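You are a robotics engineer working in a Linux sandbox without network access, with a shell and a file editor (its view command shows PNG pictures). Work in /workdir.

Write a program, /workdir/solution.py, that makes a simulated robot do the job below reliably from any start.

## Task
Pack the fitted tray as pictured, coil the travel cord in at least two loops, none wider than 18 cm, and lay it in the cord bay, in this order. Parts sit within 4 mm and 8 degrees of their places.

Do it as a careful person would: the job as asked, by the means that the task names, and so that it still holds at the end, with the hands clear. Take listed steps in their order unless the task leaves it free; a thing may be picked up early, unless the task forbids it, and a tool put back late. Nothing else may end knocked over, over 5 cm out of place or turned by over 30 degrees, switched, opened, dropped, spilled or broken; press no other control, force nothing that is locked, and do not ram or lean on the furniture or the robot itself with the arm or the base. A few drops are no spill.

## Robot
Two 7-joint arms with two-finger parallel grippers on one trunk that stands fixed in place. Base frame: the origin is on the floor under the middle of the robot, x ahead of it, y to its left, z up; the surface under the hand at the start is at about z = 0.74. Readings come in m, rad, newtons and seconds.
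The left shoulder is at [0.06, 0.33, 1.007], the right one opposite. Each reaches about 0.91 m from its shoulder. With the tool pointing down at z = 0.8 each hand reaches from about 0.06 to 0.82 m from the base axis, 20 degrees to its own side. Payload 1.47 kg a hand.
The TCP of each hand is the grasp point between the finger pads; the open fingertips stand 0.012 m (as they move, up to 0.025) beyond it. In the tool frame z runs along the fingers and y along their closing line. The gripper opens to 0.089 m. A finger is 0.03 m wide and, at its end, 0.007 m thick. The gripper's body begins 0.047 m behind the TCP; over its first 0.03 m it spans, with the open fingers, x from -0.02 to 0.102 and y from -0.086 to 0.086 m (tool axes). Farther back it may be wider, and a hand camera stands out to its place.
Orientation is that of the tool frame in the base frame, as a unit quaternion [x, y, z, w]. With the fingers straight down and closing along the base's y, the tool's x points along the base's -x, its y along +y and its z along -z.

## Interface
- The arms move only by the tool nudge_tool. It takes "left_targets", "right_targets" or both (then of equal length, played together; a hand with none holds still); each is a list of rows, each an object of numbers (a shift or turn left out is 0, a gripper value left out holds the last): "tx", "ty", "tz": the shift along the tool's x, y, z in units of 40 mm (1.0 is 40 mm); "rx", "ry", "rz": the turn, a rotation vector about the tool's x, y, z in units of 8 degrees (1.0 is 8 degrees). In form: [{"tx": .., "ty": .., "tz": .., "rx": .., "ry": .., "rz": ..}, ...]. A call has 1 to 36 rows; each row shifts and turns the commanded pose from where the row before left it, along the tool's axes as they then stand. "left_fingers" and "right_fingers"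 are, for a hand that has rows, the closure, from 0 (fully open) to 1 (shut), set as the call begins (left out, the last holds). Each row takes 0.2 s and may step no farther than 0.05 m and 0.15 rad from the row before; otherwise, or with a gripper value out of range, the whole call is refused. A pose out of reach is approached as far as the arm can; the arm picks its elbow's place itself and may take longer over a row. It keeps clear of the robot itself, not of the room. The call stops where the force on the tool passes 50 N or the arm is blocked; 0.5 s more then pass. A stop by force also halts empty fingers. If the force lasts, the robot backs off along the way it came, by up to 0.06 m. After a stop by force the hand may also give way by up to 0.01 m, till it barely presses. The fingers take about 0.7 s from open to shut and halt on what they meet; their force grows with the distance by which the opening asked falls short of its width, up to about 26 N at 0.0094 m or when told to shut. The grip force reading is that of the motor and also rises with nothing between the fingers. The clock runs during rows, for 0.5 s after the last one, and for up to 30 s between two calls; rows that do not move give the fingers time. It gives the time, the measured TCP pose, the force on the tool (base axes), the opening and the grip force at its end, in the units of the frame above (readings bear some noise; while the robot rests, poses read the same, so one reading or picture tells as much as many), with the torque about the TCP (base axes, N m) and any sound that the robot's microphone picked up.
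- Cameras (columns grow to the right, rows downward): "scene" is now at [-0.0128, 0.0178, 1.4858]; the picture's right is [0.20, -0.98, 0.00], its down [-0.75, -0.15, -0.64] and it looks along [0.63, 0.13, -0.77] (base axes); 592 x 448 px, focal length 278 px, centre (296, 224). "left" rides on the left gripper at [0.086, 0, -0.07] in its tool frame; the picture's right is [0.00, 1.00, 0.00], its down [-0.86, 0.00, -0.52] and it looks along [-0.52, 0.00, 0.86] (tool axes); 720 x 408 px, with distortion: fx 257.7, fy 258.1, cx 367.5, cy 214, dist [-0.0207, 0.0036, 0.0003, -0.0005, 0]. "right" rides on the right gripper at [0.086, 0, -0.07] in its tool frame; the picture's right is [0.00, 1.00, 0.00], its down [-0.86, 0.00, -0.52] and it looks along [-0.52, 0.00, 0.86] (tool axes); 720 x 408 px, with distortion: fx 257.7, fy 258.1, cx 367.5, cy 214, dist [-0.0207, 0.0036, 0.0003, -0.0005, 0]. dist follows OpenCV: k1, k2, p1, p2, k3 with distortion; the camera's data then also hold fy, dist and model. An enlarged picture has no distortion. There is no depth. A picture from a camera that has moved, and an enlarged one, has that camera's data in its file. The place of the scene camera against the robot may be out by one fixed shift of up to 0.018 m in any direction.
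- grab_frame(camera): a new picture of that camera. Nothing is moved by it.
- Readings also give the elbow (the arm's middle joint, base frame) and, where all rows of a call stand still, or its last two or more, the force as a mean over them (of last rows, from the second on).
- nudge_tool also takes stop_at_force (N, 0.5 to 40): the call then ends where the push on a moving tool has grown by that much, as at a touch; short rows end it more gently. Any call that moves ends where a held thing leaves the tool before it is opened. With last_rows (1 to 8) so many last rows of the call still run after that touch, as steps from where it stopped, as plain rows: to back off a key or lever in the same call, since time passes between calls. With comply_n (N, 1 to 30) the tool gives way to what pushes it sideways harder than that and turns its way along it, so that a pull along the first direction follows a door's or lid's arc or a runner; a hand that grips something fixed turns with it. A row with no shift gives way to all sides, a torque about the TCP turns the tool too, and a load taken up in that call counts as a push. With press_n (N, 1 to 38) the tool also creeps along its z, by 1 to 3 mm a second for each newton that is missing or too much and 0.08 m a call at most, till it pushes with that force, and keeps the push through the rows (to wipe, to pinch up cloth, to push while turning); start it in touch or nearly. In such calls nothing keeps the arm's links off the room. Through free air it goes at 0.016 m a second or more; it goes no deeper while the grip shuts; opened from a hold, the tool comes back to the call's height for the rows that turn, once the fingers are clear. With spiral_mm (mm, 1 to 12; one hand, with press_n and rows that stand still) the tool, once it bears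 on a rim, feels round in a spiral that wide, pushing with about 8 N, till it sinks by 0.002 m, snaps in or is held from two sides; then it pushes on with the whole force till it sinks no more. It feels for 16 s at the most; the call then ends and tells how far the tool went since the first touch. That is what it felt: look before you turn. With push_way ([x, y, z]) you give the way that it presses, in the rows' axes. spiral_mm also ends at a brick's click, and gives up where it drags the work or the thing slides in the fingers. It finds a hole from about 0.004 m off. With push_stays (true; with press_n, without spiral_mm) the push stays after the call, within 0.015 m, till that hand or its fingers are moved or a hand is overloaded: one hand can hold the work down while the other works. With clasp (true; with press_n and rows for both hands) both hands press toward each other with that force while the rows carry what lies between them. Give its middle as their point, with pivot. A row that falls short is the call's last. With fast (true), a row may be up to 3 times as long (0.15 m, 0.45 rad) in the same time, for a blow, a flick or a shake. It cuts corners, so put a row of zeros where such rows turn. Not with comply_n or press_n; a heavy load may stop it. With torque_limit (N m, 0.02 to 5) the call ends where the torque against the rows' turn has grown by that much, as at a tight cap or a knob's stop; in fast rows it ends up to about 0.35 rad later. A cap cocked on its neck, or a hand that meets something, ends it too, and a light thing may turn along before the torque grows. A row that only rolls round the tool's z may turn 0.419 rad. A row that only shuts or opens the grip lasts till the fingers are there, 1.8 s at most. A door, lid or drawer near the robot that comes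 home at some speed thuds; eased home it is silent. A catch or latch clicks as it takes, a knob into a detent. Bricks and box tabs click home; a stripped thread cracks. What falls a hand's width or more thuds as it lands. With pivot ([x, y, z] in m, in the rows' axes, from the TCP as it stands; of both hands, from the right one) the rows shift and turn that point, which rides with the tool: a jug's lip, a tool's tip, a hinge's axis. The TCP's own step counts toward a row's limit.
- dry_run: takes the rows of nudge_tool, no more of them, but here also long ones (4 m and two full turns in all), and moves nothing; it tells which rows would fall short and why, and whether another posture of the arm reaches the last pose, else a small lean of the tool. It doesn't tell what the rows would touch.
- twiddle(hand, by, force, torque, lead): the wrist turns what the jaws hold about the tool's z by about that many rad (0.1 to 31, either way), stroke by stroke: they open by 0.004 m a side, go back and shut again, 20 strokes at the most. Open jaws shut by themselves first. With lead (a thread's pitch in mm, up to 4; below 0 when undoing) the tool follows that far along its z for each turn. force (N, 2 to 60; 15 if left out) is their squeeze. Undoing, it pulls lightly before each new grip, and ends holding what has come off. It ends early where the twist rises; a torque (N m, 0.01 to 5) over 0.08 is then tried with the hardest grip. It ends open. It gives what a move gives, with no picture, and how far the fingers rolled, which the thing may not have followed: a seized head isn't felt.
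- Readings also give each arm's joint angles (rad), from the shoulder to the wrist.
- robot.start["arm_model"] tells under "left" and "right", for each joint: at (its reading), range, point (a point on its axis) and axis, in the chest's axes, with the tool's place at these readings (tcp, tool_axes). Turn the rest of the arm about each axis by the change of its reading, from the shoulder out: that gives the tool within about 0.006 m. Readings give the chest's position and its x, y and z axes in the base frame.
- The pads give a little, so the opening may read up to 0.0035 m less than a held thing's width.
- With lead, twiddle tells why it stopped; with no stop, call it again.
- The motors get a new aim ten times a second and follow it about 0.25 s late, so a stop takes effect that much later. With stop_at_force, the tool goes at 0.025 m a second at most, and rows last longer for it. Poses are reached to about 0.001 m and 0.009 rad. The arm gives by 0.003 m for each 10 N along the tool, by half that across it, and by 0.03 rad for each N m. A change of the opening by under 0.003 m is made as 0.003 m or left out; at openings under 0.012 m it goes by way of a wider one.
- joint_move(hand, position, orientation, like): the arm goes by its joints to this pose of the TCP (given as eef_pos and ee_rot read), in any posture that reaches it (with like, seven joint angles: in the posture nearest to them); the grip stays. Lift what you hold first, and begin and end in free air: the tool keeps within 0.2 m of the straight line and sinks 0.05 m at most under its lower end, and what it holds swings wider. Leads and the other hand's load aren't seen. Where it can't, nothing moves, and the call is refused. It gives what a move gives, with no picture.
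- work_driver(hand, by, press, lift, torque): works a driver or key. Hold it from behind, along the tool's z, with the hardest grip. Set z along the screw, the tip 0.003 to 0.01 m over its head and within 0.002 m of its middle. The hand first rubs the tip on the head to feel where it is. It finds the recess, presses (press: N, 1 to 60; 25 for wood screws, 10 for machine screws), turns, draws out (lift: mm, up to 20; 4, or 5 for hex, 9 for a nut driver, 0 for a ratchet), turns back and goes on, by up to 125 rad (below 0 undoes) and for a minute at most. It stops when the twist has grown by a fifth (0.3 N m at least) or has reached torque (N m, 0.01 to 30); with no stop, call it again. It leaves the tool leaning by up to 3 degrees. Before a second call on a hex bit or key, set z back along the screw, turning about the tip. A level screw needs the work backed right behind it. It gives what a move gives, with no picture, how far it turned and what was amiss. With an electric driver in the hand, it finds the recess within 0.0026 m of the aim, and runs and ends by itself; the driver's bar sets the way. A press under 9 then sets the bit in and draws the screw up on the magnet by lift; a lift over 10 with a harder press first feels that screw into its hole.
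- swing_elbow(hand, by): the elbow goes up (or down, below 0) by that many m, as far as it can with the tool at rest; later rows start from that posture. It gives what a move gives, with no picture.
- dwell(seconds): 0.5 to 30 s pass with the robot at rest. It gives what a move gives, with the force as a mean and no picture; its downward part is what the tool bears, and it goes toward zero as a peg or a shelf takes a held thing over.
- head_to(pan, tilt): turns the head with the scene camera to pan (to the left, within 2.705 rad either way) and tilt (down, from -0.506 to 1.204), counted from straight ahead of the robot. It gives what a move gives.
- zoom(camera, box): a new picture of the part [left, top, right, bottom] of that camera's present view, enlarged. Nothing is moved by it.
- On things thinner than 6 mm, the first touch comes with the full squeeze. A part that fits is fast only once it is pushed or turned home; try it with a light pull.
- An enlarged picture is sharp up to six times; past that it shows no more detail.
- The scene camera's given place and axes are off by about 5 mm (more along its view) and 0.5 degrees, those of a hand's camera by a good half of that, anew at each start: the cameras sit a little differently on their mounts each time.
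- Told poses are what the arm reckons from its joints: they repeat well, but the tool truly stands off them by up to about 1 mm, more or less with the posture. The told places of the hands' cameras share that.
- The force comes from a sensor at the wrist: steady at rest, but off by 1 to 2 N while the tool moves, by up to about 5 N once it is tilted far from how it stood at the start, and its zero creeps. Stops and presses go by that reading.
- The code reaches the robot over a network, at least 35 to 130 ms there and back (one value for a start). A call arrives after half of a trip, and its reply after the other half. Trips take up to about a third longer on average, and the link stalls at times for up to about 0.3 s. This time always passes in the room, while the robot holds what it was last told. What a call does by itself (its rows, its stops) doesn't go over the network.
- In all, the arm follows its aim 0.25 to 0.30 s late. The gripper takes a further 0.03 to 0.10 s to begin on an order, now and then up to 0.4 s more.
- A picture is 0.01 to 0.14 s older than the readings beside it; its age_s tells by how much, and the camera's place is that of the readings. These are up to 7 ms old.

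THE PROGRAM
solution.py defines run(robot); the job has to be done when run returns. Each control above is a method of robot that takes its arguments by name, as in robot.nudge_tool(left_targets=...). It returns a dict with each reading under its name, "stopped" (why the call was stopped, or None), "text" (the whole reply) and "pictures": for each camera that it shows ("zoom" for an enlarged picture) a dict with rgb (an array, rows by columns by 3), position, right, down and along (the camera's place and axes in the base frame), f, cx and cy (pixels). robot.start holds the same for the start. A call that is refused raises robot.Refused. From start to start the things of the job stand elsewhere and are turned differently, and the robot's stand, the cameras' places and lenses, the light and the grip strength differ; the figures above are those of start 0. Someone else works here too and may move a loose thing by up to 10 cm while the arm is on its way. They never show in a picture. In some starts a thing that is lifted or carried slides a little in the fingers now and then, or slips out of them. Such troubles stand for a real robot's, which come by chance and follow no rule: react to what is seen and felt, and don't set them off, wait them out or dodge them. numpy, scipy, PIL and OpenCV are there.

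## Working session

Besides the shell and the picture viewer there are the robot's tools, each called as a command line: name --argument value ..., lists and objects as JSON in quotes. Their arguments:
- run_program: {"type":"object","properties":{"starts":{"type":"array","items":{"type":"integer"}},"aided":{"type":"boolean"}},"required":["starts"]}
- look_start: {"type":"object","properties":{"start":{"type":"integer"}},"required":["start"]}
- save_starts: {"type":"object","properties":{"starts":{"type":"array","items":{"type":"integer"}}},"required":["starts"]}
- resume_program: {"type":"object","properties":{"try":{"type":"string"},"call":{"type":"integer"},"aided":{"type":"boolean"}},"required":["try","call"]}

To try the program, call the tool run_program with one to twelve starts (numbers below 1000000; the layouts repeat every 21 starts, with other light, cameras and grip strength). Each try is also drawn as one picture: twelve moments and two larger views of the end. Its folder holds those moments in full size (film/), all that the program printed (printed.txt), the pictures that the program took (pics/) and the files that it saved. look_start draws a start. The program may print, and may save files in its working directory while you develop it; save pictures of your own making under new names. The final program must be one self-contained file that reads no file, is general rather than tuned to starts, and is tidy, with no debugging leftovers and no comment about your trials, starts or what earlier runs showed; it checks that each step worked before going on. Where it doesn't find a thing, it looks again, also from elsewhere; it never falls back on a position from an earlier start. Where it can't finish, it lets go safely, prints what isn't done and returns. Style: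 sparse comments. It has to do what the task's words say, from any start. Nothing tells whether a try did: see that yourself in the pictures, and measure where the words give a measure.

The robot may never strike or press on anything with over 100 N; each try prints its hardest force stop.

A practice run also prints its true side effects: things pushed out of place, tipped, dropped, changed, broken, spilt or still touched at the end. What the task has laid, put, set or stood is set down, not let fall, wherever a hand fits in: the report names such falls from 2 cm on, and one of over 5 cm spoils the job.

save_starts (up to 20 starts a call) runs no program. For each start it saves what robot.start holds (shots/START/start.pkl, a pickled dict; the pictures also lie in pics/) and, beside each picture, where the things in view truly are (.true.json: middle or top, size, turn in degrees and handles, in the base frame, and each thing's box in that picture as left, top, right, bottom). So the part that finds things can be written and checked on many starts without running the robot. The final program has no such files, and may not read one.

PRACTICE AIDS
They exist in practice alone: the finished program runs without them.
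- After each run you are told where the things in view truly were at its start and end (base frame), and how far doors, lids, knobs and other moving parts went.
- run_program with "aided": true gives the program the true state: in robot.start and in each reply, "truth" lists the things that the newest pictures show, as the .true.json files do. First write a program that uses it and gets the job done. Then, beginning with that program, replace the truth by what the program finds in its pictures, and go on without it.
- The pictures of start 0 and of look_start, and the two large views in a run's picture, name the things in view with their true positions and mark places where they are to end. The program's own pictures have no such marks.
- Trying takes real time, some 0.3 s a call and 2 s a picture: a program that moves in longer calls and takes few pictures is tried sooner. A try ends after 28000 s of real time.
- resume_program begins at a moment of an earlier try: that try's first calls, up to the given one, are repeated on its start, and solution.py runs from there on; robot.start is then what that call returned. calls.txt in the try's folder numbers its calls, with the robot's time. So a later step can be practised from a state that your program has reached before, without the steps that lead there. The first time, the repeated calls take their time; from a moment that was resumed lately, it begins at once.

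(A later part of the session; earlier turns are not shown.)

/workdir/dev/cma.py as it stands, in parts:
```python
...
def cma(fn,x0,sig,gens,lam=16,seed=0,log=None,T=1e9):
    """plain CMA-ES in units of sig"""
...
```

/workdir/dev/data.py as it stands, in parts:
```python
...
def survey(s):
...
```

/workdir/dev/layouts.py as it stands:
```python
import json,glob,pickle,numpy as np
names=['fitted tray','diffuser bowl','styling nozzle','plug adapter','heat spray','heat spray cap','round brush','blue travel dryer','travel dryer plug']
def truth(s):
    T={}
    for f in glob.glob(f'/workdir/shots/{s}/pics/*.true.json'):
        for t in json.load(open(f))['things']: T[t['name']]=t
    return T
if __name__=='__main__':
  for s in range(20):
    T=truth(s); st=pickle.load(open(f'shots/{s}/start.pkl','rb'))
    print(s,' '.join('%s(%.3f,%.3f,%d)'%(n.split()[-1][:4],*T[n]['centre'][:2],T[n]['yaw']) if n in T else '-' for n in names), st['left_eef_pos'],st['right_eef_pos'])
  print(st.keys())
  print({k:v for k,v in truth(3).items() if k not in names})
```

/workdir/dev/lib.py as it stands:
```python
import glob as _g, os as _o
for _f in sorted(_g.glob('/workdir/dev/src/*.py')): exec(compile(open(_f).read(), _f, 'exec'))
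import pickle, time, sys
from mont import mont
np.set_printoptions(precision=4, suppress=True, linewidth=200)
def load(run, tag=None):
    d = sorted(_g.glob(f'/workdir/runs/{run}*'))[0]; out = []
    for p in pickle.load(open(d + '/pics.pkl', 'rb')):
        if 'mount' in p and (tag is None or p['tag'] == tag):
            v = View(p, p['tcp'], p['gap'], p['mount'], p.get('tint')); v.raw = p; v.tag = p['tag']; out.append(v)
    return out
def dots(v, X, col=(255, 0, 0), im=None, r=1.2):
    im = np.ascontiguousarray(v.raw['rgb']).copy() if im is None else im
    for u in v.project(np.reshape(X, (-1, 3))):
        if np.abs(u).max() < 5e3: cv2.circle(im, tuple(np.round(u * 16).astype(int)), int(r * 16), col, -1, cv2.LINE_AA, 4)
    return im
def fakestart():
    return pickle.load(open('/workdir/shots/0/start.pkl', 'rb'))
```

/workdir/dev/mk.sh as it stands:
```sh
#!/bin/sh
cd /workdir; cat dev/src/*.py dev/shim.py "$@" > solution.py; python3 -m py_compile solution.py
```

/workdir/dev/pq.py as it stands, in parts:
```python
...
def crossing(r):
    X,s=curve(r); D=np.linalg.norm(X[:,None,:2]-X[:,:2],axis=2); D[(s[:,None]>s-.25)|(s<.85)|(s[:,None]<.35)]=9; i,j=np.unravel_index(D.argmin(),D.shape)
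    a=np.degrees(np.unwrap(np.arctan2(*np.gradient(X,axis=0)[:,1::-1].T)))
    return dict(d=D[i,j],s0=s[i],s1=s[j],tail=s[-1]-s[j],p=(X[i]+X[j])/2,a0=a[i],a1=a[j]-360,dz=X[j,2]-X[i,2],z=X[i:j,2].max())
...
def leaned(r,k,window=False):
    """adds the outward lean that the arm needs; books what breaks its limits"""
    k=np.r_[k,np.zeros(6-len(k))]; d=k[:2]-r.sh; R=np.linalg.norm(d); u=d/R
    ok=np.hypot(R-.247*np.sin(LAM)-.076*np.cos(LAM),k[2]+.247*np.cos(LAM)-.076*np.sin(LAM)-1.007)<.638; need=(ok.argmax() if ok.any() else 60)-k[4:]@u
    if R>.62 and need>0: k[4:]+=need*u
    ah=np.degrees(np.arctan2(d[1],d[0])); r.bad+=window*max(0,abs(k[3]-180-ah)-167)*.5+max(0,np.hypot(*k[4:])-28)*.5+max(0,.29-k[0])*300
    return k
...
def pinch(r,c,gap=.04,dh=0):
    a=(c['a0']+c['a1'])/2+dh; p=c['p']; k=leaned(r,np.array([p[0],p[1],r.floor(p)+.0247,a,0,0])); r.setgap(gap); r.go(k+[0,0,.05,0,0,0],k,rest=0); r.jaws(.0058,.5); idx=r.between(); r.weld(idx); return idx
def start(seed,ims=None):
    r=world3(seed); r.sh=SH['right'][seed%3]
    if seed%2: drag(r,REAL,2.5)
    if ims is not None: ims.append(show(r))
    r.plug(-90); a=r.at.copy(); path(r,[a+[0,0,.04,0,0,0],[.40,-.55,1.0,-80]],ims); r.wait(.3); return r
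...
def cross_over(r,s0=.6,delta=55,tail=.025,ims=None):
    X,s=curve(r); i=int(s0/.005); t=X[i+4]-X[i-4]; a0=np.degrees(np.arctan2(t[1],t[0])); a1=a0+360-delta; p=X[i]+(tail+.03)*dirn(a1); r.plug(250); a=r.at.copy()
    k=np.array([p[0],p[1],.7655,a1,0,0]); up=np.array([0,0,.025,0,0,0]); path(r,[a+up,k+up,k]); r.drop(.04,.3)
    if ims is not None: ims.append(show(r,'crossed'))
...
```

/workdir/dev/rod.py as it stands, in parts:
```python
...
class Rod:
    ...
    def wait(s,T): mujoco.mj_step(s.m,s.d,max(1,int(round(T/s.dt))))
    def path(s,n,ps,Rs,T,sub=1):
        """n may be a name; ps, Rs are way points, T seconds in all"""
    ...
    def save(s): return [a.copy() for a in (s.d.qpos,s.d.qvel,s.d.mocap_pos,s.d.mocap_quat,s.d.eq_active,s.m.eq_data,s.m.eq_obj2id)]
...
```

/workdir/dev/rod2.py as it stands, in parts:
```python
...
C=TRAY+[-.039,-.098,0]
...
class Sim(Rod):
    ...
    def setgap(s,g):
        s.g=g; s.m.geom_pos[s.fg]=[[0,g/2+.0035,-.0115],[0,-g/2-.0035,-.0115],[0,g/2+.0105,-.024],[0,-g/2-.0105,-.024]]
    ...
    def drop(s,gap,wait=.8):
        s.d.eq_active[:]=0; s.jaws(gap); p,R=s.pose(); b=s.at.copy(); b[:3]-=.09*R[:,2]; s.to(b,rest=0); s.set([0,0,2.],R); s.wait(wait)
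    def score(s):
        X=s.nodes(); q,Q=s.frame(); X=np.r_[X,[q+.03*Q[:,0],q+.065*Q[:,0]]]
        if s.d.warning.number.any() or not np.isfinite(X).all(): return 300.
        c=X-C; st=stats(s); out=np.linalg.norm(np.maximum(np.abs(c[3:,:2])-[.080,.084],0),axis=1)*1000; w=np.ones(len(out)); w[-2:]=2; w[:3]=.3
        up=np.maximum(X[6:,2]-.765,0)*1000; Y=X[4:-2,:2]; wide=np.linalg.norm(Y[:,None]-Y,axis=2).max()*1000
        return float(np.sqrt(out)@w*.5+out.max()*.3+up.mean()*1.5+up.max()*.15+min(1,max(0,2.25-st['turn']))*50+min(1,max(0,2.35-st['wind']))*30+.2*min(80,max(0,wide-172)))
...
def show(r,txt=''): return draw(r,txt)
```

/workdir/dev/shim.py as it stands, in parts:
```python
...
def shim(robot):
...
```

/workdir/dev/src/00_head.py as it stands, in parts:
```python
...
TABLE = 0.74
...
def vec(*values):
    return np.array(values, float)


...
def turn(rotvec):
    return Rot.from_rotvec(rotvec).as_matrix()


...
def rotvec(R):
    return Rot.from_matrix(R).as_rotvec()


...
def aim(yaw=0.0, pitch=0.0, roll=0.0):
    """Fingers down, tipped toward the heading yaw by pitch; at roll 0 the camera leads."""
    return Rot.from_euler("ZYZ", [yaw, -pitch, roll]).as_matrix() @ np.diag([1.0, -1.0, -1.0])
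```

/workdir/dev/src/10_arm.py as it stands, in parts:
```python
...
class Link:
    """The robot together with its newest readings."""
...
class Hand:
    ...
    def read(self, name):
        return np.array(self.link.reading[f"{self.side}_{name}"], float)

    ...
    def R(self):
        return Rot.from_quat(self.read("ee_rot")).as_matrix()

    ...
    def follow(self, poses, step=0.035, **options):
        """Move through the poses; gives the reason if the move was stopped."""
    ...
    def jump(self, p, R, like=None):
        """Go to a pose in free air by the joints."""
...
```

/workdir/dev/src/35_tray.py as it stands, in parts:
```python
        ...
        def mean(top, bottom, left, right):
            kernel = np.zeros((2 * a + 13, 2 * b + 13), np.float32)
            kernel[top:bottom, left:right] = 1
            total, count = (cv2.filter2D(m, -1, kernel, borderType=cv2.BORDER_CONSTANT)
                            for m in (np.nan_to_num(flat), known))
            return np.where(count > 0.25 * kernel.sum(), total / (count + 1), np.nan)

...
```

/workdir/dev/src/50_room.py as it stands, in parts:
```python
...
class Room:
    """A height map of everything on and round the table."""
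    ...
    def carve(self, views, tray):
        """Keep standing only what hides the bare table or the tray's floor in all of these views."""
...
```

```bash
cd /workdir; cat dev/rod2.py; python3 dev/layouts.py
```

```text
import os; os.environ['OMP_NUM_THREADS']='1'; os.environ['OPENBLAS_NUM_THREADS']='1'
from rod import *
import rod
mujoco.set_mju_user_warning(lambda m:None)
C=TRAY+[-.039,-.098,0]
def tool(h,lx=0,ly=0): return Rot.from_rotvec(np.radians([ly,-lx,0])).as_matrix()@aim(np.radians(h))
class Sim(Rod):
    def __init__(s,Lg=0.155,gj=1.0,mu=0.45,mplug=0.025,N=40,rho=0.03,dt=0.007,tau=0.03,mutray=None,muf=0.8,muc=None,tilt=1.0,drop=.012,lscale=1.015,mend=1.0,it=40,packed=True,dr=(0,0,0),dz=0,mroot=2):
        s.N=N; s.dt=dt; Dr=(D0[0]+[0,0,-.0055*(1-tilt)],Rot.from_rotvec(np.array([.24*tilt,.14*tilt,-.022])).as_matrix()); Q=Dr[1]@Rot.from_rotvec(dr).as_matrix(); Dr=(Dr[0]+Dr[1]@ROOT-Q@ROOT+[0,0,dz],Q); P=rest(N,Dr,drop); P=P[0]+(P-P[0])*lscale
        l=np.linalg.norm(np.diff(P,axis=0),axis=1).mean(); s.l=l; k=rho*9.81*Lg**3/l; mutray=mutray or mu; muc=muc or mu; Fs=[]
        for i in range(N+1):
            t=(P[i+1]-P[i]) if i<N else np.array([0,-1,0.055]); t=t/np.linalg.norm(t); y=np.cross([0,0,1],t); y/=np.linalg.norm(y); Fs.append(np.array([t,y,np.cross(t,y)]).T)
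        body=''; pp,pR=Dr
        for i in range(N+1):
            body+=f'<body name="c{i}" pos="{f(pR.T@(P[i]-pp))}" quat="{f(wxyz(pR.T@Fs[i]))}">'; pp,pR=P[i],Fs[i]; m=mroot if i==0 else mend if i==N else 1
            for ax,kk in (('0 1 0',k*m),('0 0 1',k*m),('1 0 0',k*gj*m)): body+=f'<joint type="hinge" axis="{ax}" stiffness="{kk}" damping="{kk*tau}" armature="{k*dt*dt}"/>'
            if i<N: body+=f'<geom type="capsule" fromto="0 0 0 {np.linalg.norm(P[i+1]-P[i])} 0 0" size="0.0025" mass="{rho*l}" friction="{muc}" contype="{int(i>0)}" conaffinity="{int(i>0)}"/>'
            else: body+=f'<geom type="capsule" fromto="0.005 0 0 0.02 0 0" size="0.006" mass="{mplug*.2}" friction="{muc}"/><geom type="box" pos="0.037 0 0" size="0.015 0.0135 0.0085" mass="{mplug*.75}" friction="{muc}"/><geom type="box" pos="0.06 0 0" size="0.008 0.007 0.003" mass="{mplug*.05}" friction="{muc}"/>'
        body+='</body>'*(N+1)
        def box(x0,x1,y0,y1,z1): return f'<geom type="box" pos="{f(TRAY+[(x0+x1)/2,(y0+y1)/2,.72+(z1+.02)/2])}" size="{f([(x1-x0)/2,(y1-y0)/2,(z1+.02)/2])}" friction="{mutray}" priority="1" contype="0"/>'
        tray=box(-.125,.125,-.188,.188,.005)+box(-.125,-.121,-.188,.188,.029)+box(.121,.125,-.188,.188,.029)+box(-.125,.125,-.188,-.184,.029)+box(.043,.047,-.188,-.008,.029)+box(-.055,.047,-.012,-.008,.029)+box(-.098,-.052,.034,.05,.043)
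        for c,r,h in (((.01,.048),.04,.03),((.01,.048),.025,.061),((.09,.028),.014,.079)) if packed else (): tray+=f'<geom type="cylinder" pos="{f(TRAY+[*c,.74+h/2])}" size="{r} {h/2}" friction="{mu}" contype="0"/>'
        tray+=f'<geom type="capsule" fromto="{f(TRAY+[.086,-.11,.761])} {f(TRAY+[.086,-.16,.761])}" size="0.016" friction="{mu}" contype="0"/><geom type="box" pos="0.888 0.14 0.873" euler="0 40 0" size="0.003 0.19 0.172" friction="{mu}" contype="0"/>'
        h0=np.array([.054,0,0]); g=f'contype="0" friction="{muf}" priority="1"'
        hand=f'''<body name="hand" pos="0 0 2" gravcomp="1"><freejoint/><inertial pos="0 0 0" mass="1000" diaginertia="100 100 100"/>
<geom name="f0" type="box" size="0.013 0.0035 0.036" {g}/><geom name="f1" type="box" size="0.013 0.0035 0.036" {g}/><geom name="f2" type="box" size="0.012 0.006 0.024" {g}/><geom name="f3" type="box" size="0.012 0.006 0.024" {g}/>
<geom type="box" pos="0 0 -0.085" size="0.025 0.05 0.04" {g}/><geom type="box" pos="0.086 0 -0.08" size="0.015 0.02 0.015" {g}/></body>'''
        welds=''.join(f'<weld body1="hand" body2="c{N}" active="false" solref="{2*dt} 1" solimp="0.999 0.9999 0.001" torquescale="0.3"/>' for i in range(4))
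        xml=f'''<mujoco><option timestep="{dt}" integrator="implicitfast" cone="elliptic" impratio="3" iterations="{it}" jacobian="dense" solver="PGS" tolerance="1e-9"><flag midphase="disable"/></option>
<default><geom solref="{2*dt} 1" solimp="0.99 0.999 0.001"/></default><worldbody><geom type="plane" pos="0 0 0.74" size="2 2 1" friction="{mu}" priority="1" contype="0"/>{tray}
<body name="dryer" mocap="true" pos="{f(Dr[0])}" quat="{f(wxyz(Dr[1]))}"><geom type="capsule" fromto="{f(h0)} {f(h0+.105*HD)}" size="0.015" contype="0" friction="{mu}"/><geom type="capsule" fromto="0.036 0 0 0.1 0 0" size="0.035" contype="0" friction="{mu}"/>{body}</body>{hand}</worldbody><equality>{welds}</equality></mujoco>'''
        s.m=mujoco.MjModel.from_xml_string(xml); s.d=mujoco.MjData(s.m); s.ids=[s.m.body(f'c{i}').id for i in range(N+1)]; s.mid={'dryer':0}; s.fg=[s.m.geom(f'f{i}').id for i in range(4)]
        s.m.geom_sameframe[s.fg]=0; s.setgap(.03); mujoco.mj_forward(s.m,s.d); s.bad=0
    def setgap(s,g):
        s.g=g; s.m.geom_pos[s.fg]=[[0,g/2+.0035,-.0115],[0,-g/2-.0035,-.0115],[0,g/2+.0105,-.024],[0,-g/2-.0105,-.024]]
    def pose(s,n='hand'):
        if n=='dryer': return Rod.pose(s,n)
        if n=='left': return np.array([0,0,2.]),np.eye(3)
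        return s.d.qpos[-7:-4].copy(),Rot.from_quat(np.roll(s.d.qpos[-4:],-1)).as_matrix()
    def set(s,p,R): s.d.qpos[-7:-4]=p; s.d.qpos[-4:]=wxyz(R); s.d.qvel[-6:]=0
    def go(s,a,b,speed=.2,rest=.1):
        """a, b: x,y,z,heading,lean x,lean y"""
        a=np.r_[a,np.zeros(6-len(a))]; b=np.r_[b,np.zeros(6-len(b))]; T=max(np.linalg.norm(b[:3]-a[:3])/speed,abs(b[3]-a[3])/(speed*450),.2); K=max(2,int(T/s.dt/8))
        P=a+(b-a)*(np.arange(K+1)/K)[:,None]; Q=Rot.from_rotvec(np.radians(np.c_[P[:,5],-P[:,4],0*P[:,0]]))*Rot.from_euler('Z',np.radians(P[:,3])[:,None])*Rot.from_rotvec([np.pi,0,0])
        W=(Q[:-1].inv()*Q[1:]).as_rotvec()/(8*s.dt); q=np.roll(Q.as_quat(),1,1); v=(b-a)[:3]/(K*8*s.dt)
        for i in range(K):
            s.d.qpos[-7:-4]=P[i,:3]; s.d.qpos[-4:]=q[i]; s.d.qvel[-6:-3]=v; s.d.qvel[-3:]=W[i]; mujoco.mj_step(s.m,s.d,8)
        s.d.qpos[-7:-4]=P[-1,:3]; s.d.qpos[-4:]=q[-1]; s.d.qvel[-6:]=0; s.wait(rest); s.at=b
    def to(s,b,**k): s.go(s.at,b,**k)
    def jaws(s,g,T=.25):
        mu=s.m.geom_friction[s.fg,0].copy()
        if g<s.g: s.m.geom_friction[s.fg,0]=.05
        for x in np.linspace(s.g,g,16): s.setgap(x); s.wait(T/16)
        s.m.geom_friction[s.fg,0]=mu
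    def between(s):
        p,R=s.pose(); X=(s.nodes()-p)@R; out=[]
        for i in range(1,s.N):
            if X[i,0]*X[i+1,0]<=0:
                c=X[i]+(X[i+1]-X[i])*X[i,0]/(X[i,0]-X[i+1,0])
                if abs(c[1])<s.g/2+.002 and -.02<c[2]<.026: out.append(i)
        return out
    def weld(s,idx):
        p,R=s.pose()
        for e,i in enumerate(idx[:4]):
            q,Q=s.frame(i); s.m.eq_obj2id[e]=s.ids[i]; s.m.eq_data[e,:3]=0; s.m.eq_data[e,3:6]=R.T@(q-p); s.m.eq_data[e,6:10]=wxyz(R.T@Q); s.d.eq_active[e]=1
    def point(s,sv):
        X=s.nodes(); u=np.arange(len(X))*s.l; g=lambda v:np.array([np.interp(v,u,X[:,k]) for k in range(3)]); t=g(sv+.02)-g(sv-.02)
        return g(sv),np.degrees(np.arctan2(t[1],t[0]))
    def floor(s,p): return .7455 if abs(p[0]-TRAY[0])<.13 and abs(p[1]-TRAY[1])<.193 else .7403
    def cord(s,sv,ref,dh=0,gap=.022):
        p,a=s.point(sv); a=dedup(a,ref)+dh; k=np.array([p[0],p[1],max(s.floor(p),p[2]-.006)+.0243,a,0,0]); s.setgap(gap); s.go(k+[0,0,.05,0,0,0],k,rest=0)
        n=max(1,len(s.between())); s.jaws(.0053*n); idx=s.between(); s.weld(idx); return idx
    def plug(s,ref):
        q,Q=s.frame(); a=dedup(np.degrees(np.arctan2(Q[1,0],Q[0,0])),ref); p=q+.03*Q[:,0]; k=np.array([p[0],p[1],max(s.floor(p),p[2]-.008)+.0245,a,0,0]); s.setgap(.045); s.go(k+[0,0,.05,0,0,0],k,rest=0)
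        y=Q.T@tool(a)[:,1]; s.jaws(2*(abs(y[1])*.0135+abs(y[2])*.0085)+.0005); idx=[s.N]+[i for i in s.between() if i<s.N-2]; s.weld(idx); return idx
    def drop(s,gap,wait=.8):
        s.d.eq_active[:]=0; s.jaws(gap); p,R=s.pose(); b=s.at.copy(); b[:3]-=.09*R[:,2]; s.to(b,rest=0); s.set([0,0,2.],R); s.wait(wait)
    def score(s):
        X=s.nodes(); q,Q=s.frame(); X=np.r_[X,[q+.03*Q[:,0],q+.065*Q[:,0]]]
        if s.d.warning.number.any() or not np.isfinite(X).all(): return 300.
        c=X-C; st=stats(s); out=np.linalg.norm(np.maximum(np.abs(c[3:,:2])-[.080,.084],0),axis=1)*1000; w=np.ones(len(out)); w[-2:]=2; w[:3]=.3
        up=np.maximum(X[6:,2]-.765,0)*1000; Y=X[4:-2,:2]; wide=np.linalg.norm(Y[:,None]-Y,axis=2).max()*1000
        return float(np.sqrt(out)@w*.5+out.max()*.3+up.mean()*1.5+up.max()*.15+min(1,max(0,2.25-st['turn']))*50+min(1,max(0,2.35-st['wind']))*30+.2*min(80,max(0,wide-172)))
def part(s,i0,i1,turn):
    X=s.nodes(); q,Q=s.frame(); X=np.r_[X,[q+.03*Q[:,0],q+.065*Q[:,0]]]; X=X[int(i0/s.l):int(i1/s.l)+1]
    if s.d.warning.number.any() or not np.isfinite(X).all(): return 300.
    T=np.diff(X,axis=0); a=np.unwrap(np.arctan2(T[:,1],T[:,0])); out=np.linalg.norm(np.maximum(np.abs((X-C)[:,:2])-[.080,.084],0),axis=1)*1000; up=np.maximum(X[:,2]-.76,0)*1000
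    return float(np.sqrt(out).sum()*.5+up.mean()*1.5+min(1,max(0,turn-(a[-1]-a[0])/6.283))*50)
def world(seed,spread=1.):
    g=np.random.default_rng(seed); e=lambda v:np.exp(g.normal()*v*spread)
    r=Sim(Lg=.155*e(.06),gj=1.0*e(.12),mu=.45*e(.12),mutray=.45*e(.2),muc=.45*e(.25),mplug=.025*e(.3),tilt=1+g.normal()*.1*spread,lscale=1.012+g.normal()*.006*spread,N=int(g.integers(38,43))); seated(r); return r
def show(r,txt=''): return draw(r,txt)
0 tray(0.625,0.110,-90) bowl(0.600,-0.260,-70) nozz(0.854,-0.149,129) adap(0.645,-0.136,-63) spra(0.748,-0.352,129) cap(0.511,-0.308,-66) brus(0.758,-0.195,-85) drye(0.731,0.453,-92) plug(0.465,-0.223,-180) [0.3794, 0.0953, 1.0783] [0.4267, -0.1776, 1.0095]
1 tray(0.625,0.110,-90) bowl(0.622,-0.186,-131) nozz(0.857,-0.168,81) adap(0.474,-0.304,-165) spra(0.680,-0.355,-170) cap(0.633,-0.273,91) brus(0.755,-0.218,-90) drye(0.731,0.453,-92) plug(0.464,-0.223,-180) [0.4928, 0.1175, 1.0232] [0.5493, -0.3509, 1.0289]
2 tray(0.625,0.060,-90) bowl(0.557,-0.265,-88) nozz(0.661,-0.195,-99) adap(0.889,-0.184,78) spra(0.707,-0.405,-59) cap(0.797,-0.196,58) brus(0.737,-0.246,-88) drye(0.731,0.403,-92) - [0.431, 0.1687, 1.0048] [0.3172, -0.6371, 1.0333]
3 tray(0.675,0.060,-90) bowl(0.731,-0.362,95) nozz(0.595,-0.205,-115) adap(0.934,-0.312,179) spra(0.594,-0.291,-167) cap(0.565,-0.367,139) brus(0.814,-0.281,-91) drye(0.781,0.403,-92) - [0.4483, 0.114, 0.9935] [0.3109, -0.6422, 1.0484]
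4 tray(0.675,0.060,-90) bowl(0.880,-0.361,-34) nozz(0.568,-0.386,-30) adap(0.682,-0.306,-17) spra(0.744,-0.415,-62) cap(0.588,-0.256,-99) brus(0.748,-0.270,-91) drye(0.781,0.403,-92) - [0.388, 0.051, 1.0523] [0.299, -0.6515, 1.0447]
5 tray(0.675,0.060,-90) bowl(0.768,-0.321,85) nozz(0.672,-0.244,-92) adap(0.589,-0.185,-22) spra(0.655,-0.326,130) cap(0.419,-0.399,-164) brus(0.869,-0.265,-75) drye(0.781,0.403,-92) plug(0.515,-0.273,-180) [0.4551, 0.0841, 1.0213] [0.3693, -0.2789, 1.0747]
6 tray(0.625,0.110,-90) bowl(0.549,-0.151,-70) nozz(0.921,-0.183,-130) adap(0.396,-0.276,6) spra(0.603,-0.252,179) cap(0.623,-0.361,-149) brus(0.754,-0.233,-89) drye(0.731,0.453,-92) plug(0.465,-0.223,-180) [0.4385, 0.1481, 1.0231] [0.4753, -0.2857, 1.0045]
7 tray(0.625,0.110,-90) bowl(0.670,-0.222,-88) nozz(0.897,-0.210,29) adap(0.424,-0.366,-84) spra(0.534,-0.162,-32) cap(0.403,-0.157,-163) brus(0.768,-0.198,-91) drye(0.731,0.453,-92) plug(0.465,-0.223,-180) [0.4445, 0.1313, 0.9945] [0.5653, -0.221, 0.982]
8 - bowl(0.659,-0.245,88) nozz(0.829,-0.227,167) adap(0.547,-0.178,-80) spra(0.556,-0.372,-35) cap(0.727,-0.390,15) brus(0.759,-0.255,-90) drye(0.731,0.403,-92) plug(0.465,-0.273,-180) [0.3828, 0.0796, 1.0606] [0.5312, -0.3279, 0.9787]
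9 tray(0.625,0.060,-90) bowl(0.861,-0.263,-149) nozz(0.675,-0.192,-114) adap(0.529,-0.220,-123) spra(0.624,-0.301,94) cap(0.651,-0.375,-50) brus(0.764,-0.264,-88) drye(0.731,0.403,-92) plug(0.465,-0.273,-180) [0.3836, 0.0808, 1.0758] [0.4115, -0.211, 1.0705]
10 tray(0.625,0.110,-90) bowl(0.618,-0.211,171) nozz(0.914,-0.169,-166) adap(0.529,-0.276,6) spra(0.369,-0.210,-81) cap(0.544,-0.343,-55) brus(0.736,-0.207,-87) drye(0.731,0.453,-92) plug(0.465,-0.223,-180) [0.4361, 0.1537, 1.0282] [0.3961, -0.2398, 1.0754]
11 tray(0.675,0.060,-90) bowl(0.634,-0.249,3) nozz(0.747,-0.175,-87) adap(0.902,-0.194,40) spra(0.497,-0.353,-110) cap(0.689,-0.367,-67) brus(0.817,-0.302,-101) drye(0.781,0.403,-92) plug(0.515,-0.273,-180) [0.4557, 0.0802, 1.0285] [0.4291, -0.3137, 1.0455]
12 tray(0.625,0.060,-90) bowl(0.620,-0.274,-87) nozz(0.833,-0.231,-122) adap(0.457,-0.399,71) spra(0.573,-0.383,20) cap(0.662,-0.194,82) brus(0.759,-0.227,-92) drye(0.731,0.403,-92) plug(0.465,-0.273,-180) [0.4509, 0.1026, 1.0147] [0.3829, -0.2604, 1.0874]
13 tray(0.625,0.110,-90) bowl(0.659,-0.323,82) nozz(0.655,-0.201,-118) adap(0.413,-0.319,-8) spra(0.530,-0.355,98) cap(0.845,-0.186,-34) brus(0.738,-0.179,-89) drye(0.731,0.453,-92) - [0.4349, 0.1585, 0.9999] [0.3333, -0.6231, 1.0237]
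14 tray(0.625,0.110,-90) bowl(0.697,-0.241,-95) nozz(0.570,-0.201,-123) adap(0.551,-0.282,26) spra(0.802,-0.305,33) cap(0.688,-0.364,-52) brus(0.858,-0.176,-58) drye(0.731,0.453,-92) plug(0.465,-0.223,-180) [0.441, 0.1408, 1.0605] [0.3986, -0.2355, 1.0373]
15 tray(0.625,0.110,-90) bowl(0.602,-0.184,-93) nozz(0.875,-0.156,63) adap(0.458,-0.357,-66) spra(0.676,-0.380,6) cap(0.601,-0.287,-93) brus(0.753,-0.204,-97) drye(0.731,0.453,-92) - [0.3741, 0.1177, 1.0708] [0.3286, -0.6272, 0.9817]
16 tray(0.625,0.060,-90) bowl(0.849,-0.205,-71) nozz(0.407,-0.372,-173) adap(0.572,-0.270,-60) spra(0.680,-0.224,29) cap(0.812,-0.332,171) brus(0.759,-0.255,-90) drye(0.731,0.403,-92) plug(0.465,-0.273,-180) [0.3837, 0.0796, 1.0714] [0.4616, -0.3317, 1.0416]
17 tray(0.625,0.110,-90) bowl(0.651,-0.207,-57) nozz(0.547,-0.264,-78) adap(0.860,-0.163,63) spra(0.807,-0.328,-85) cap(0.518,-0.379,-129) brus(0.749,-0.199,-89) drye(0.731,0.453,-92) plug(0.465,-0.223,-180) [0.4507, 0.1027, 1.0027] [0.5623, -0.2619, 0.9922]
18 tray(0.625,0.060,-90) bowl(0.864,-0.241,-20) nozz(0.707,-0.404,-14) adap(0.602,-0.345,-95) spra(0.657,-0.293,-138) cap(0.499,-0.358,-131) brus(0.741,-0.271,-81) drye(0.731,0.403,-92) - [0.3876, 0.0514, 1.0872] [0.2957, -0.6535, 1.0483]
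19 tray(0.675,0.060,-90) bowl(0.713,-0.306,-70) nozz(0.658,-0.203,-78) adap(0.882,-0.173,-18) spra(0.595,-0.349,21) cap(0.754,-0.433,81) brus(0.830,-0.287,-105) drye(0.781,0.403,-92) plug(0.515,-0.273,-180) [0.4534, 0.0907, 0.9852] [0.305, -0.6468, 1.0008]
dict_keys(['stopped', 'text', 'time', 'left_eef_pos', 'left_ee_rot', 'left_wrist_force', 'left_ft_torque', 'left_finger_gap', 'left_gripper_force', 'left_joint angles', 'left_elbow', 'right_eef_pos', 'right_ee_rot', 'right_wrist_force', 'right_ft_torque', 'right_finger_gap', 'right_gripper_force', 'right_joint angles', 'right_elbow', 'chest position', 'chest axes', 'head pan, tilt', 'pictures', 'arm_model'])
{'travel cord': {'name': 'travel cord', 'centre': [0.561, 0.208, 0.743], 'corners': [[0.515, -0.24, 0.746], [0.515, -0.24, 0.746], [0.619, 0.468, 0.742], [0.543, 0.475, 0.742]], 'top_z': 0.748, 'box': [108, 185, 617, 291]}, 'cord bay': {'name': 'cord bay', 'top': [0.636, -0.038, 0.745], 'size': [0.168, 0.16], 'yaw': -90.0}, 'filter cap': {'name': 'filter cap', 'centre': [0.55, -0.58, 0.752], 'size': [0.057, 0.057, 0.024], 'yaw': -90.0, 'tilt': 0, 'foot_top_z': [0.74, 0.764]}, 'lint filter': {'name': 'lint filter', 'centre': [0.55, -0.49, 0.749], 'size': [0.049, 0.049, 0.018], 'yaw': -90.0, 'tilt': 0, 'foot_top_z': [0.74, 0.758]}}
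```

View /workdir/start0/pics/000_scene.png

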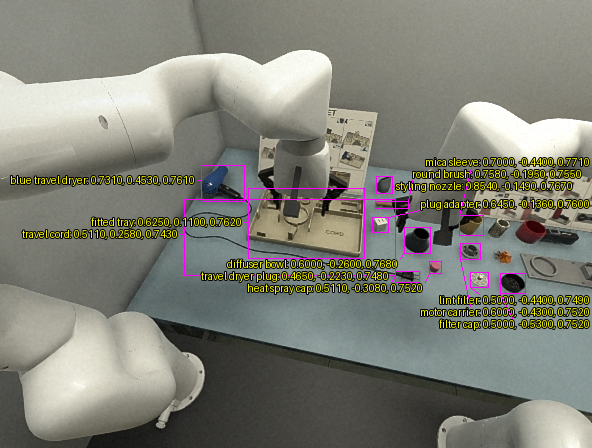

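```bash
cd /workdir; cat > dev/e_win.py <<'E'
def tool(h, lx=0, ly=0): return turn(np.radians([ly, -lx, 0])) @ aim(np.radians(h))
def stroke(hand, keys, step=.025):
    poses = []
    for a, b in zip(keys, keys[1:]):
        n = max(1, int(np.ceil(max(np.linalg.norm(b[:3] - a[:3]) / step, abs(b[3] - a[3]) / 7.4))))
        poses += [(k[:3], tool(*k[3:])) for k in np.linspace(a, b, n + 1)[1:]]
    s = hand.follow(poses); print(keys[-1][:4], s, (hand.p - keys[-1][:3]).round(3), np.degrees(np.linalg.norm(rotvec(hand.R.T @ tool(*keys[-1][3:])))).round(1), hand.read('joint angles').round(2), hand.read('elbow').round(2))
def run(robot):
    shim(robot); link = Link(robot); L, R = Hand(link, 'left'), Hand(link, 'right')
    L.jump(vec(.42, .36, 1.1), aim(0))
    K = np.array([(.33,-.10,.95,-110),(.48,-.12,.95,-60),(.60,-.11,.95,10),(.67,-.03,.95,80),(.64,.04,.95,150),(.57,.07,.92,210),(.55,.06,.92,230),(.535,.04,.92,250),(.535,.02,.92,270),(.535,.0,.92,290)])
    K = np.c_[K, np.zeros((len(K), 2))]
    R.jump(K[0,:3], tool(K[0,3]))
    for i in range(len(K) - 1): stroke(R, K[i:i + 2])
    K = np.array([(.45,-.2,.95,-110),(.45,-.2,.95,-150),(.45,-.2,.95,-170),(.45,-.2,.95,-190),(.45,-.2,.95,-210)]); K = np.c_[K, np.zeros((len(K), 2))]
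    R.jump(K[0,:3], tool(K[0,3]))
    for i in range(len(K) - 1): stroke(R, K[i:i + 2])
    for by in (-.05, -.05, -.05):
        r = robot.swing_elbow(hand='right', by=by); print(r['right_joint angles'], r['right_elbow'])
E
dev/mk.sh dev/e_win.py
```

```text
(no output)
```

run_program --starts '[0]'

```text
start 0: the program ran to its end; ended at 42 s after 19 calls; force stops 0; side effects: none; picture: runs/015_start0/film.png
truly, at the start (base frame, m): blue travel dryer middle [0.731, 0.453, 0.761], turned -92.0 degrees; diffuser bowl middle [0.6, -0.26, 0.768], turned -70.0 degrees; styling nozzle middle [0.854, -0.149, 0.767], turned 129.0 degrees; plug adapter middle [0.645, -0.136, 0.76], turned -63.0 degrees; heat spray middle [0.748, -0.352, 0.775], turned 129.0 degrees; round brush middle [0.758, -0.195, 0.755], turned -85.0 degrees; heat spray cap middle [0.511, -0.308, 0.752], turned -66.0 degrees; travel cord middle [0.511, 0.258, 0.743]; cord bay top [0.586, 0.012, 0.745], turned -90.0 degrees; travel dryer plug middle [0.465, -0.223, 0.748], turned -180.0 degrees; lint filter middle [0.5, -0.44, 0.749], turned -90.0 degrees; motor carrier middle [0.6, -0.43, 0.752], turned -90.0 degrees; fitted tray middle [0.625, 0.11, 0.762], turned -90.0 degrees; filter cap middle [0.5, -0.53, 0.752], turned -90.0 degrees; mica sleeve middle [0.7, -0.44, 0.771], turned -90.0 degrees
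truly, at the end (base frame, m): blue travel dryer middle [0.731, 0.453, 0.761], turned -92.0 degrees; diffuser bowl middle [0.6, -0.26, 0.768], turned -70.0 degrees; styling nozzle middle [0.854, -0.149, 0.767], turned 129.0 degrees; plug adapter middle [0.645, -0.136, 0.76], turned -63.0 degrees; heat spray middle [0.748, -0.352, 0.775], turned 129.0 degrees; round brush middle [0.758, -0.195, 0.755], turned -85.0 degrees; heat spray cap middle [0.511, -0.308, 0.752], turned -66.0 degrees; travel cord middle [0.511, 0.258, 0.743]; cord bay top [0.586, 0.012, 0.745], turned -90.0 degrees; travel dryer plug middle [0.465, -0.223, 0.748], turned -180.0 degrees; lint filter middle [0.5, -0.44, 0.749], turned -90.0 degrees; motor carrier middle [0.6, -0.43, 0.752], turned -90.0 degrees; mica sleeve middle [0.7, -0.44, 0.771], turned -90.0 degrees; filter cap middle [0.5, -0.53, 0.752], turned -90.0 degrees; fitted tray middle [0.625, 0.11, 0.762], turned -90.0 degrees; fan rotor middle [0.6, -0.53, 0.753], turned -90.0 degrees
[  0.48  -0.12   0.95 -60.  ] None [ 0.    -0.001 -0.001] 0.5 [ 0.58  0.02 -0.12  2.07  0.    1.06  1.51] [ 0.11 -0.3   1.3 ]
[ 0.6  -0.11  0.95 10.  ] None [0.    0.001 0.001] 0.5 [ 0.47  0.4  -0.1   1.57  0.04  1.18  0.18] [ 0.21 -0.26  1.26]
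[ 0.67 -0.03  0.95 80.  ] None [ 0.    -0.001  0.001] 0.3 [ 0.4   0.85  0.12  0.85 -0.09  1.45 -0.9 ] [ 0.29 -0.22  1.16]
[  0.64   0.04   0.95 150.  ] None [ 0.001 -0.     0.001] 0.4 [ 0.45  0.94  0.3   0.71 -0.25  1.52 -1.96] [ 0.29 -0.2   1.14]
[  0.57   0.07   0.92 210.  ] None [0. 0. 0.] 0.4 [ 0.34  0.73  0.52  1.23 -0.35  1.27 -2.83] [ 0.27 -0.23  1.2 ]
[  0.55   0.06   0.92 230.  ] None [-0.001  0.    -0.001] 0.3 [ 0.13  0.72  0.79  1.36 -0.52  1.27 -3.05] [ 0.27 -0.26  1.2 ]
[  0.535   0.04    0.92  250.   ] None [0.002 0.    0.001] 0.9 [-0.17  1.4   1.81  1.42 -1.43  1.82 -3.06] [ 0.35 -0.33  1.07]
[  0.535   0.02    0.92  270.   ] None [0.001 0.02  0.001] 20.5 [-0.14  1.49  1.91  1.42 -1.53  1.92 -3.06] [ 0.36 -0.32  1.05]
[  0.535   0.      0.92  290.   ] None [0.001 0.04  0.001] 40.6 [-0.14  1.49  1.91  1.42 -1.53  1.92 -3.06] [ 0.36 -0.32  1.05]
[   0.45   -0.2     0.95 -150.  ] None [-0.  0. -0.] 0.4 [ 0.21 -0.18  0.11  2.28  0.03  1.03  2.92] [ 0.06 -0.32  1.31]
[   0.45   -0.2     0.95 -170.  ] None [ 0.  0. -0.] 0.1 [-0.71 -0.31  0.96  2.27  0.29  1.07  3.05] [ 0.04 -0.26  1.29]
[   0.45   -0.2     0.95 -190.  ] None [0. 0. 0.] 0.4 [-1.15 -0.74  1.23  2.23  0.72  1.29  3.06] [ 0.03 -0.14  1.24]
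[   0.45   -0.2     0.95 -210.  ] None [-0.  0. -0.] 0.2 [-1.51 -1.49  1.09  2.16  1.22  1.92  3.06] [ 0.09 -0.04  1.06]
[-1.632, -1.689, 0.983, 2.143, 1.337, 2.124, 3.004] [0.122, -0.039, 1.001]
[-1.77, -1.862, 0.857, 2.135, 1.447, 2.325, 2.967] [0.156, -0.0529, 0.9561]
[-1.943, -2.021, 0.689, 2.131, 1.574, 2.531, 2.955] [0.193, -0.08, 0.916]
```

```bash
cd /workdir
python3 - <<'E'
import re
s=open('dev/pq.py').read()
s=s.replace("r.bad+=window*max(0,abs(k[3]-180-ah)-167)*.5","r.bad+=window*(max(0,k[3]-ah-196)+max(0,ah-k[3]-185))*.5")
open('dev/pq.py','w').write(s)
E
cat > dev/p2.py <<'E'
from pq import *
S0=float(sys.argv[1]) if len(sys.argv)>1 else .58
@functools.lru_cache(None)
def state(seed):
    g=np.random.default_rng(seed+99)
    for k in range(5):
        r=start(seed+1000*k); path(r,[[.62,-.36,.86,-10],[.74,-.26,.82,70],[.68,-.15,.82,150],[.56,-.15,.81,230],[.51,-.21,.767,280]]); r.drop(.04,.3)
        s0=S0+g.normal()*.008; cross_over(r,s0); cross_over(r,s0,tail=.035); c=crossing(r)
        if c['d']<.006 and abs(c['s0']-s0)<.035:
            idx=pinch(r,c)
            if len(idx)==2: break
    r.bad=0; r.wait(.2)
    return r,[a.copy() for a in (r.d.qpos,r.d.qvel,r.d.eq_active,r.m.eq_data,r.m.eq_obj2id)],r.at.copy(),r.g,c
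def fresh(seed):
    r,A,at,g,c=state(seed); mujoco.mj_resetData(r.m,r.d); 
    return r
def restore(seed):
    r,A,at,g,c=state(seed); r.d.warning.number[:]=0
    for a,b in zip((r.d.qpos,r.d.qvel,r.d.eq_active,r.m.eq_data,r.m.eq_obj2id),A): a[:]=b
    r.d.qacc_warmstart[:]=0; r.at=at.copy(); r.setgap(g); r.bad=0; mujoco.mj_forward(r.m,r.d); return r
X0=[.40,-.12,.85,-80, .50,-.12,.87,-45, .60,-.11,.87,10, .66,-.03,.87,80, .63,.05,.86,140, .58,.06,.83,195, .55,.05,.778,228, 0,0,0,0, 0,0,0,0]
SIG=[.03,.03,.03,18]*6+[.012,.012,.004,10]+[7]*8
def keys(x):
    x=np.array(x); K=np.zeros((7,6)); K[:,:4]=x[:28].reshape(7,4); K[3:,4:]=x[28:36].reshape(4,2); K[2,4:]=K[3,4:]/2; return K
def play(x,seed,ims=None):
    r=restore(seed); K=keys(x); g=np.random.default_rng(seed)
    r.bad+=500*np.maximum(0,.825-K[:5,2]).sum()+500*max(0,.80-K[5,2])+2000*max(0,.775-K[6,2])+300*max(0,K[6,2]-.783)+1000*np.maximum(0,np.abs(K[6,:2]-C[:2])-[.052,.056]).sum()+max(0,np.hypot(*K[6,4:])-14)
    K[6,2]=max(K[6,2],.773)
    path(r,[r.at+[0,0,.04,0,0,0],*K],ims,window=True); r.drop(.02,.6)
    if ims is not None: ims.append(show(r,'%.0f'%r.score()))
    return r
def cost(x,gen):
    out=[]
    for k in range(2):
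        r=play(x,(2*gen+k)%18); out.append(min(r.score(),200)+r.bad)
    return np.mean(out)
if __name__=='__main__':
    x,b=cma(cost,X0,SIG,400,lam=20,T=float(sys.argv[2])); np.save(f'dev/p2_{S0}.npy',x)
E
(timeout 4000 python3 dev/p2.py 0.58 2400 > /tmp/p2_58.log 2>&1 &) ; sleep 120; cut -c1-60 /tmp/p2_58.log; grep -n "def stats" -A12 dev/rod.py; grep -n "def draw" -A22 dev/rod.py
```

```text
0 82.48 165.09 s 0.93 [0.409, -0.12, 0.862, -72.401, 0.471, 
1 100.27 158.75 s 0.91 [0.419, -0.131, 0.877, -62.887, 0.463
2 81.84 115.06 s 0.9 [0.433, -0.141, 0.873, -64.125, 0.469, 
3 104.99 155.03 s 0.87 [0.433, -0.134, 0.864, -65.07, 0.478,
4 69.47 152.96 s 0.82 [0.436, -0.136, 0.865, -71.343, 0.465,
5 74.65 119.57 s 0.81 [0.436, -0.14, 0.851, -79.141, 0.476, 
6 93.74 117.07 s 0.79 [0.442, -0.156, 0.865, -70.706, 0.471,
122:def stats(r):
123-    X=r.nodes(); q,Q=r.frame(); X=np.r_[X,[q+.06*Q[:,0]]]; T=np.diff(X,axis=0); a=np.unwrap(np.arctan2(T[:,1],T[:,0])); c=X-TRAY-[-.039,-.098,0]; w=np.unwrap(np.arctan2(c[:,1],c[:,0]))
124-    out=np.maximum(np.abs(c[3:,0])-.082,np.abs(c[3:,1])-.086)
125-    return dict(turn=round(float(a[-2]-a[0])/2/np.pi,2),wind=round(float(w[-2]-w[0])/2/np.pi,2),out=round(out.max()*1000),nout=int((out>0).sum()),zmax=round((X[5:,2].max()-.74)*1000))
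126-def seated(r):
127-    r.wait(.2); carry(r,D0[0]+D0[1]@gD+[0,-.01,.1],D0[1]@GD,.15); carry(r,[.5,.38,.88],GD); carry(r,D1[0]+gD+[0,0,.07],GD); carry(r,D1[0]+gD,GD,.1); r.wait(.5)
128-def takeplug(r,h='right'):
129-    q,Q=r.frame(); a=np.arctan2(Q[1,0],Q[0,0]); R=aim(a); p=q+.0285*Q[:,0]+[0,0,.018]; r.gap[h]=.027; r.put(h,p,R); r.grip(h); return p,a
130-def yawpath(r,h,keys,speed=.2,ims=None):
131-    """keys: rows x,y,z,heading(deg)[,lean toward +x, lean toward +y]; first row is the present"""
132-    K=np.array([list(k)+[0]*(6-len(k)) for k in keys],float)
133-    for a,b in zip(K,K[1:]):
134-        T=max(np.linalg.norm(b[:3]-a[:3])/speed,abs(b[3]-a[3])/(speed*400),.3); u=np.arange(1,13)[:,None]/12; P=a+(b-a)*u
101:def draw(r,txt='',S=380):
102-    """top view (x up, y left) above a side view"""
103-    X=r.nodes(); q,Q=r.frame(); im=np.full((int(.54*S)+SIDE*int(.22*S),int(.76*S),3),255,np.uint8)
104-    top=lambda p:(int((.32-p[1])*S),int((.76-p[0])*S)); side=lambda p:(int((.38-p[1])*S),int((.61+.14-(p[2]-.74))*S))
105-    for a,b in (((-.123,-.186),(.123,.186)),((-.123,-.186),(.045,-.01))): cv2.rectangle(im,top(TRAY+[*a,0]),top(TRAY+[*b,0]),(200,170,120),1)
106-    for c,rr in (((.01,.048),.04),((.09,.028),.014)): cv2.circle(im,top(TRAY+[*c,0]),int(rr*S),(150,150,150),1)
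107-    cv2.line(im,top(D1[0]+[.054,0,0]),top(D1[0]+ROOT),(170,170,170),8)
108-    cv2.rectangle(im,side([0,.298,.74]),side([0,-.078,.769]),(200,170,120),1); cv2.line(im,side([0,.4,.74]),side([0,-.6,.74]),(180,180,180),1)
109-    X=np.r_[X,[q+.068*Q[:,0]]]
110-    for f in (top,side)[:1+SIDE]:
111-        for i in np.argsort(X[1:,2]+X[:-1,2]):
112-            z=(X[i,2]+X[i+1,2])/2; c=(0,0,0) if z<.758 else (0,150,0) if z<.769 else (255,140,0) if z<.79 else (255,0,0) if z<.85 else (0,0,255)
113-            cv2.line(im,f(X[i]),f(X[i+1]),c,5 if i==len(X)-2 else 2,cv2.LINE_AA)
114-        for h,c in (('right',(200,0,200)),('left',(0,170,200))):
115-            p,R=r.pose(h)
116-            if p[2]<1.9: cv2.circle(im,f(p),4,c,1); cv2.line(im,f(p),f(p-.06*R[:,2]),c,1)
117-    cv2.putText(im,txt,(3,12),0,.42,(0,0,0),1,cv2.LINE_AA); cv2.rectangle(im,(0,0),im.shape[1::-1],(0,0,0),1); return im
118-def sheet(ims,cols=6,out='/tmp/a.png'):
119-    ims=list(ims)
120-    while len(ims)%cols: ims.append(ims[0]*0+255)
121-    cv2.imwrite(out,np.vstack([np.hstack(ims[i:i+cols]) for i in range(0,len(ims),cols)])[...,::-1])
122-def stats(r):
123-    X=r.nodes(); q,Q=r.frame(); X=np.r_[X,[q+.06*Q[:,0]]]; T=np.diff(X,axis=0); a=np.unwrap(np.arctan2(T[:,1],T[:,0])); c=X-TRAY-[-.039,-.098,0]; w=np.unwrap(np.arctan2(c[:,1],c[:,0]))
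```

```bash
cd /workdir; cat > dev/t_carve.py <<'E'
from data import *
ims=[]
for s in (0,3,10):
    V,tray,P,sh=survey(s); r=Room(); t=time.time(); r.carve(V,tray); print(time.time()-t)
    H=r.seen; im=cv2.applyColorMap(np.clip((H-TABLE)/.16*255,0,255).astype(np.uint8),cv2.COLORMAP_TURBO); im[H>1.5]=255; im[H<=TABLE+.001]=0
    ims.append(im[100:380][::-1,::-1])
cv2.imwrite('/tmp/a.png',cv2.resize(np.hstack(ims),None,fx=1.4,fy=1.4,interpolation=cv2.INTER_NEAREST))
E
python3 dev/t_carve.py; tail -3 /tmp/p2_58.log | cut -c1-400
```

```text
1.8955903053283691
2.112966299057007
1.9873263835906982
10 88.41 155.77 s 0.78 [0.454, -0.129, 0.852, -96.392, 0.444, -0.099, 0.921, -28.051, 0.623, -0.167, 0.88, 16.112, 0.704, -0.041, 0.905, 80.56, 0.571, 0.105, 0.888, 142.586, 0.59, 0.087, 0.812, 210.265, 0.543, 0.048, 0.776, 244.508, -6.206, -11.981, -6.314, -8.545, -8.806, 4.465, 3.391, 6.964]
11 79.01 100.33 s 0.78 [0.442, -0.125, 0.845, -100.869, 0.449, -0.094, 0.924, -29.181, 0.633, -0.151, 0.867, 13.49, 0.686, -0.053, 0.899, 80.041, 0.577, 0.094, 0.892, 141.196, 0.582, 0.083, 0.828, 209.848, 0.531, 0.04, 0.776, 246.018, -6.492, -15.261, -5.768, -6.658, -8.971, 1.752, 1.293, 6.717]
12 89.76 116.08 s 0.77 [0.447, -0.126, 0.856, -107.462, 0.459, -0.109, 0.913, -32.98, 0.614, -0.145, 0.871, 10.971, 0.69, -0.048, 0.903, 81.803, 0.568, 0.087, 0.887, 138.078, 0.581, 0.095, 0.822, 212.635, 0.533, 0.045, 0.776, 246.107, -9.576, -16.707, -6.407, -7.715, -9.59, -0.946, 5.457, 6.005]
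```

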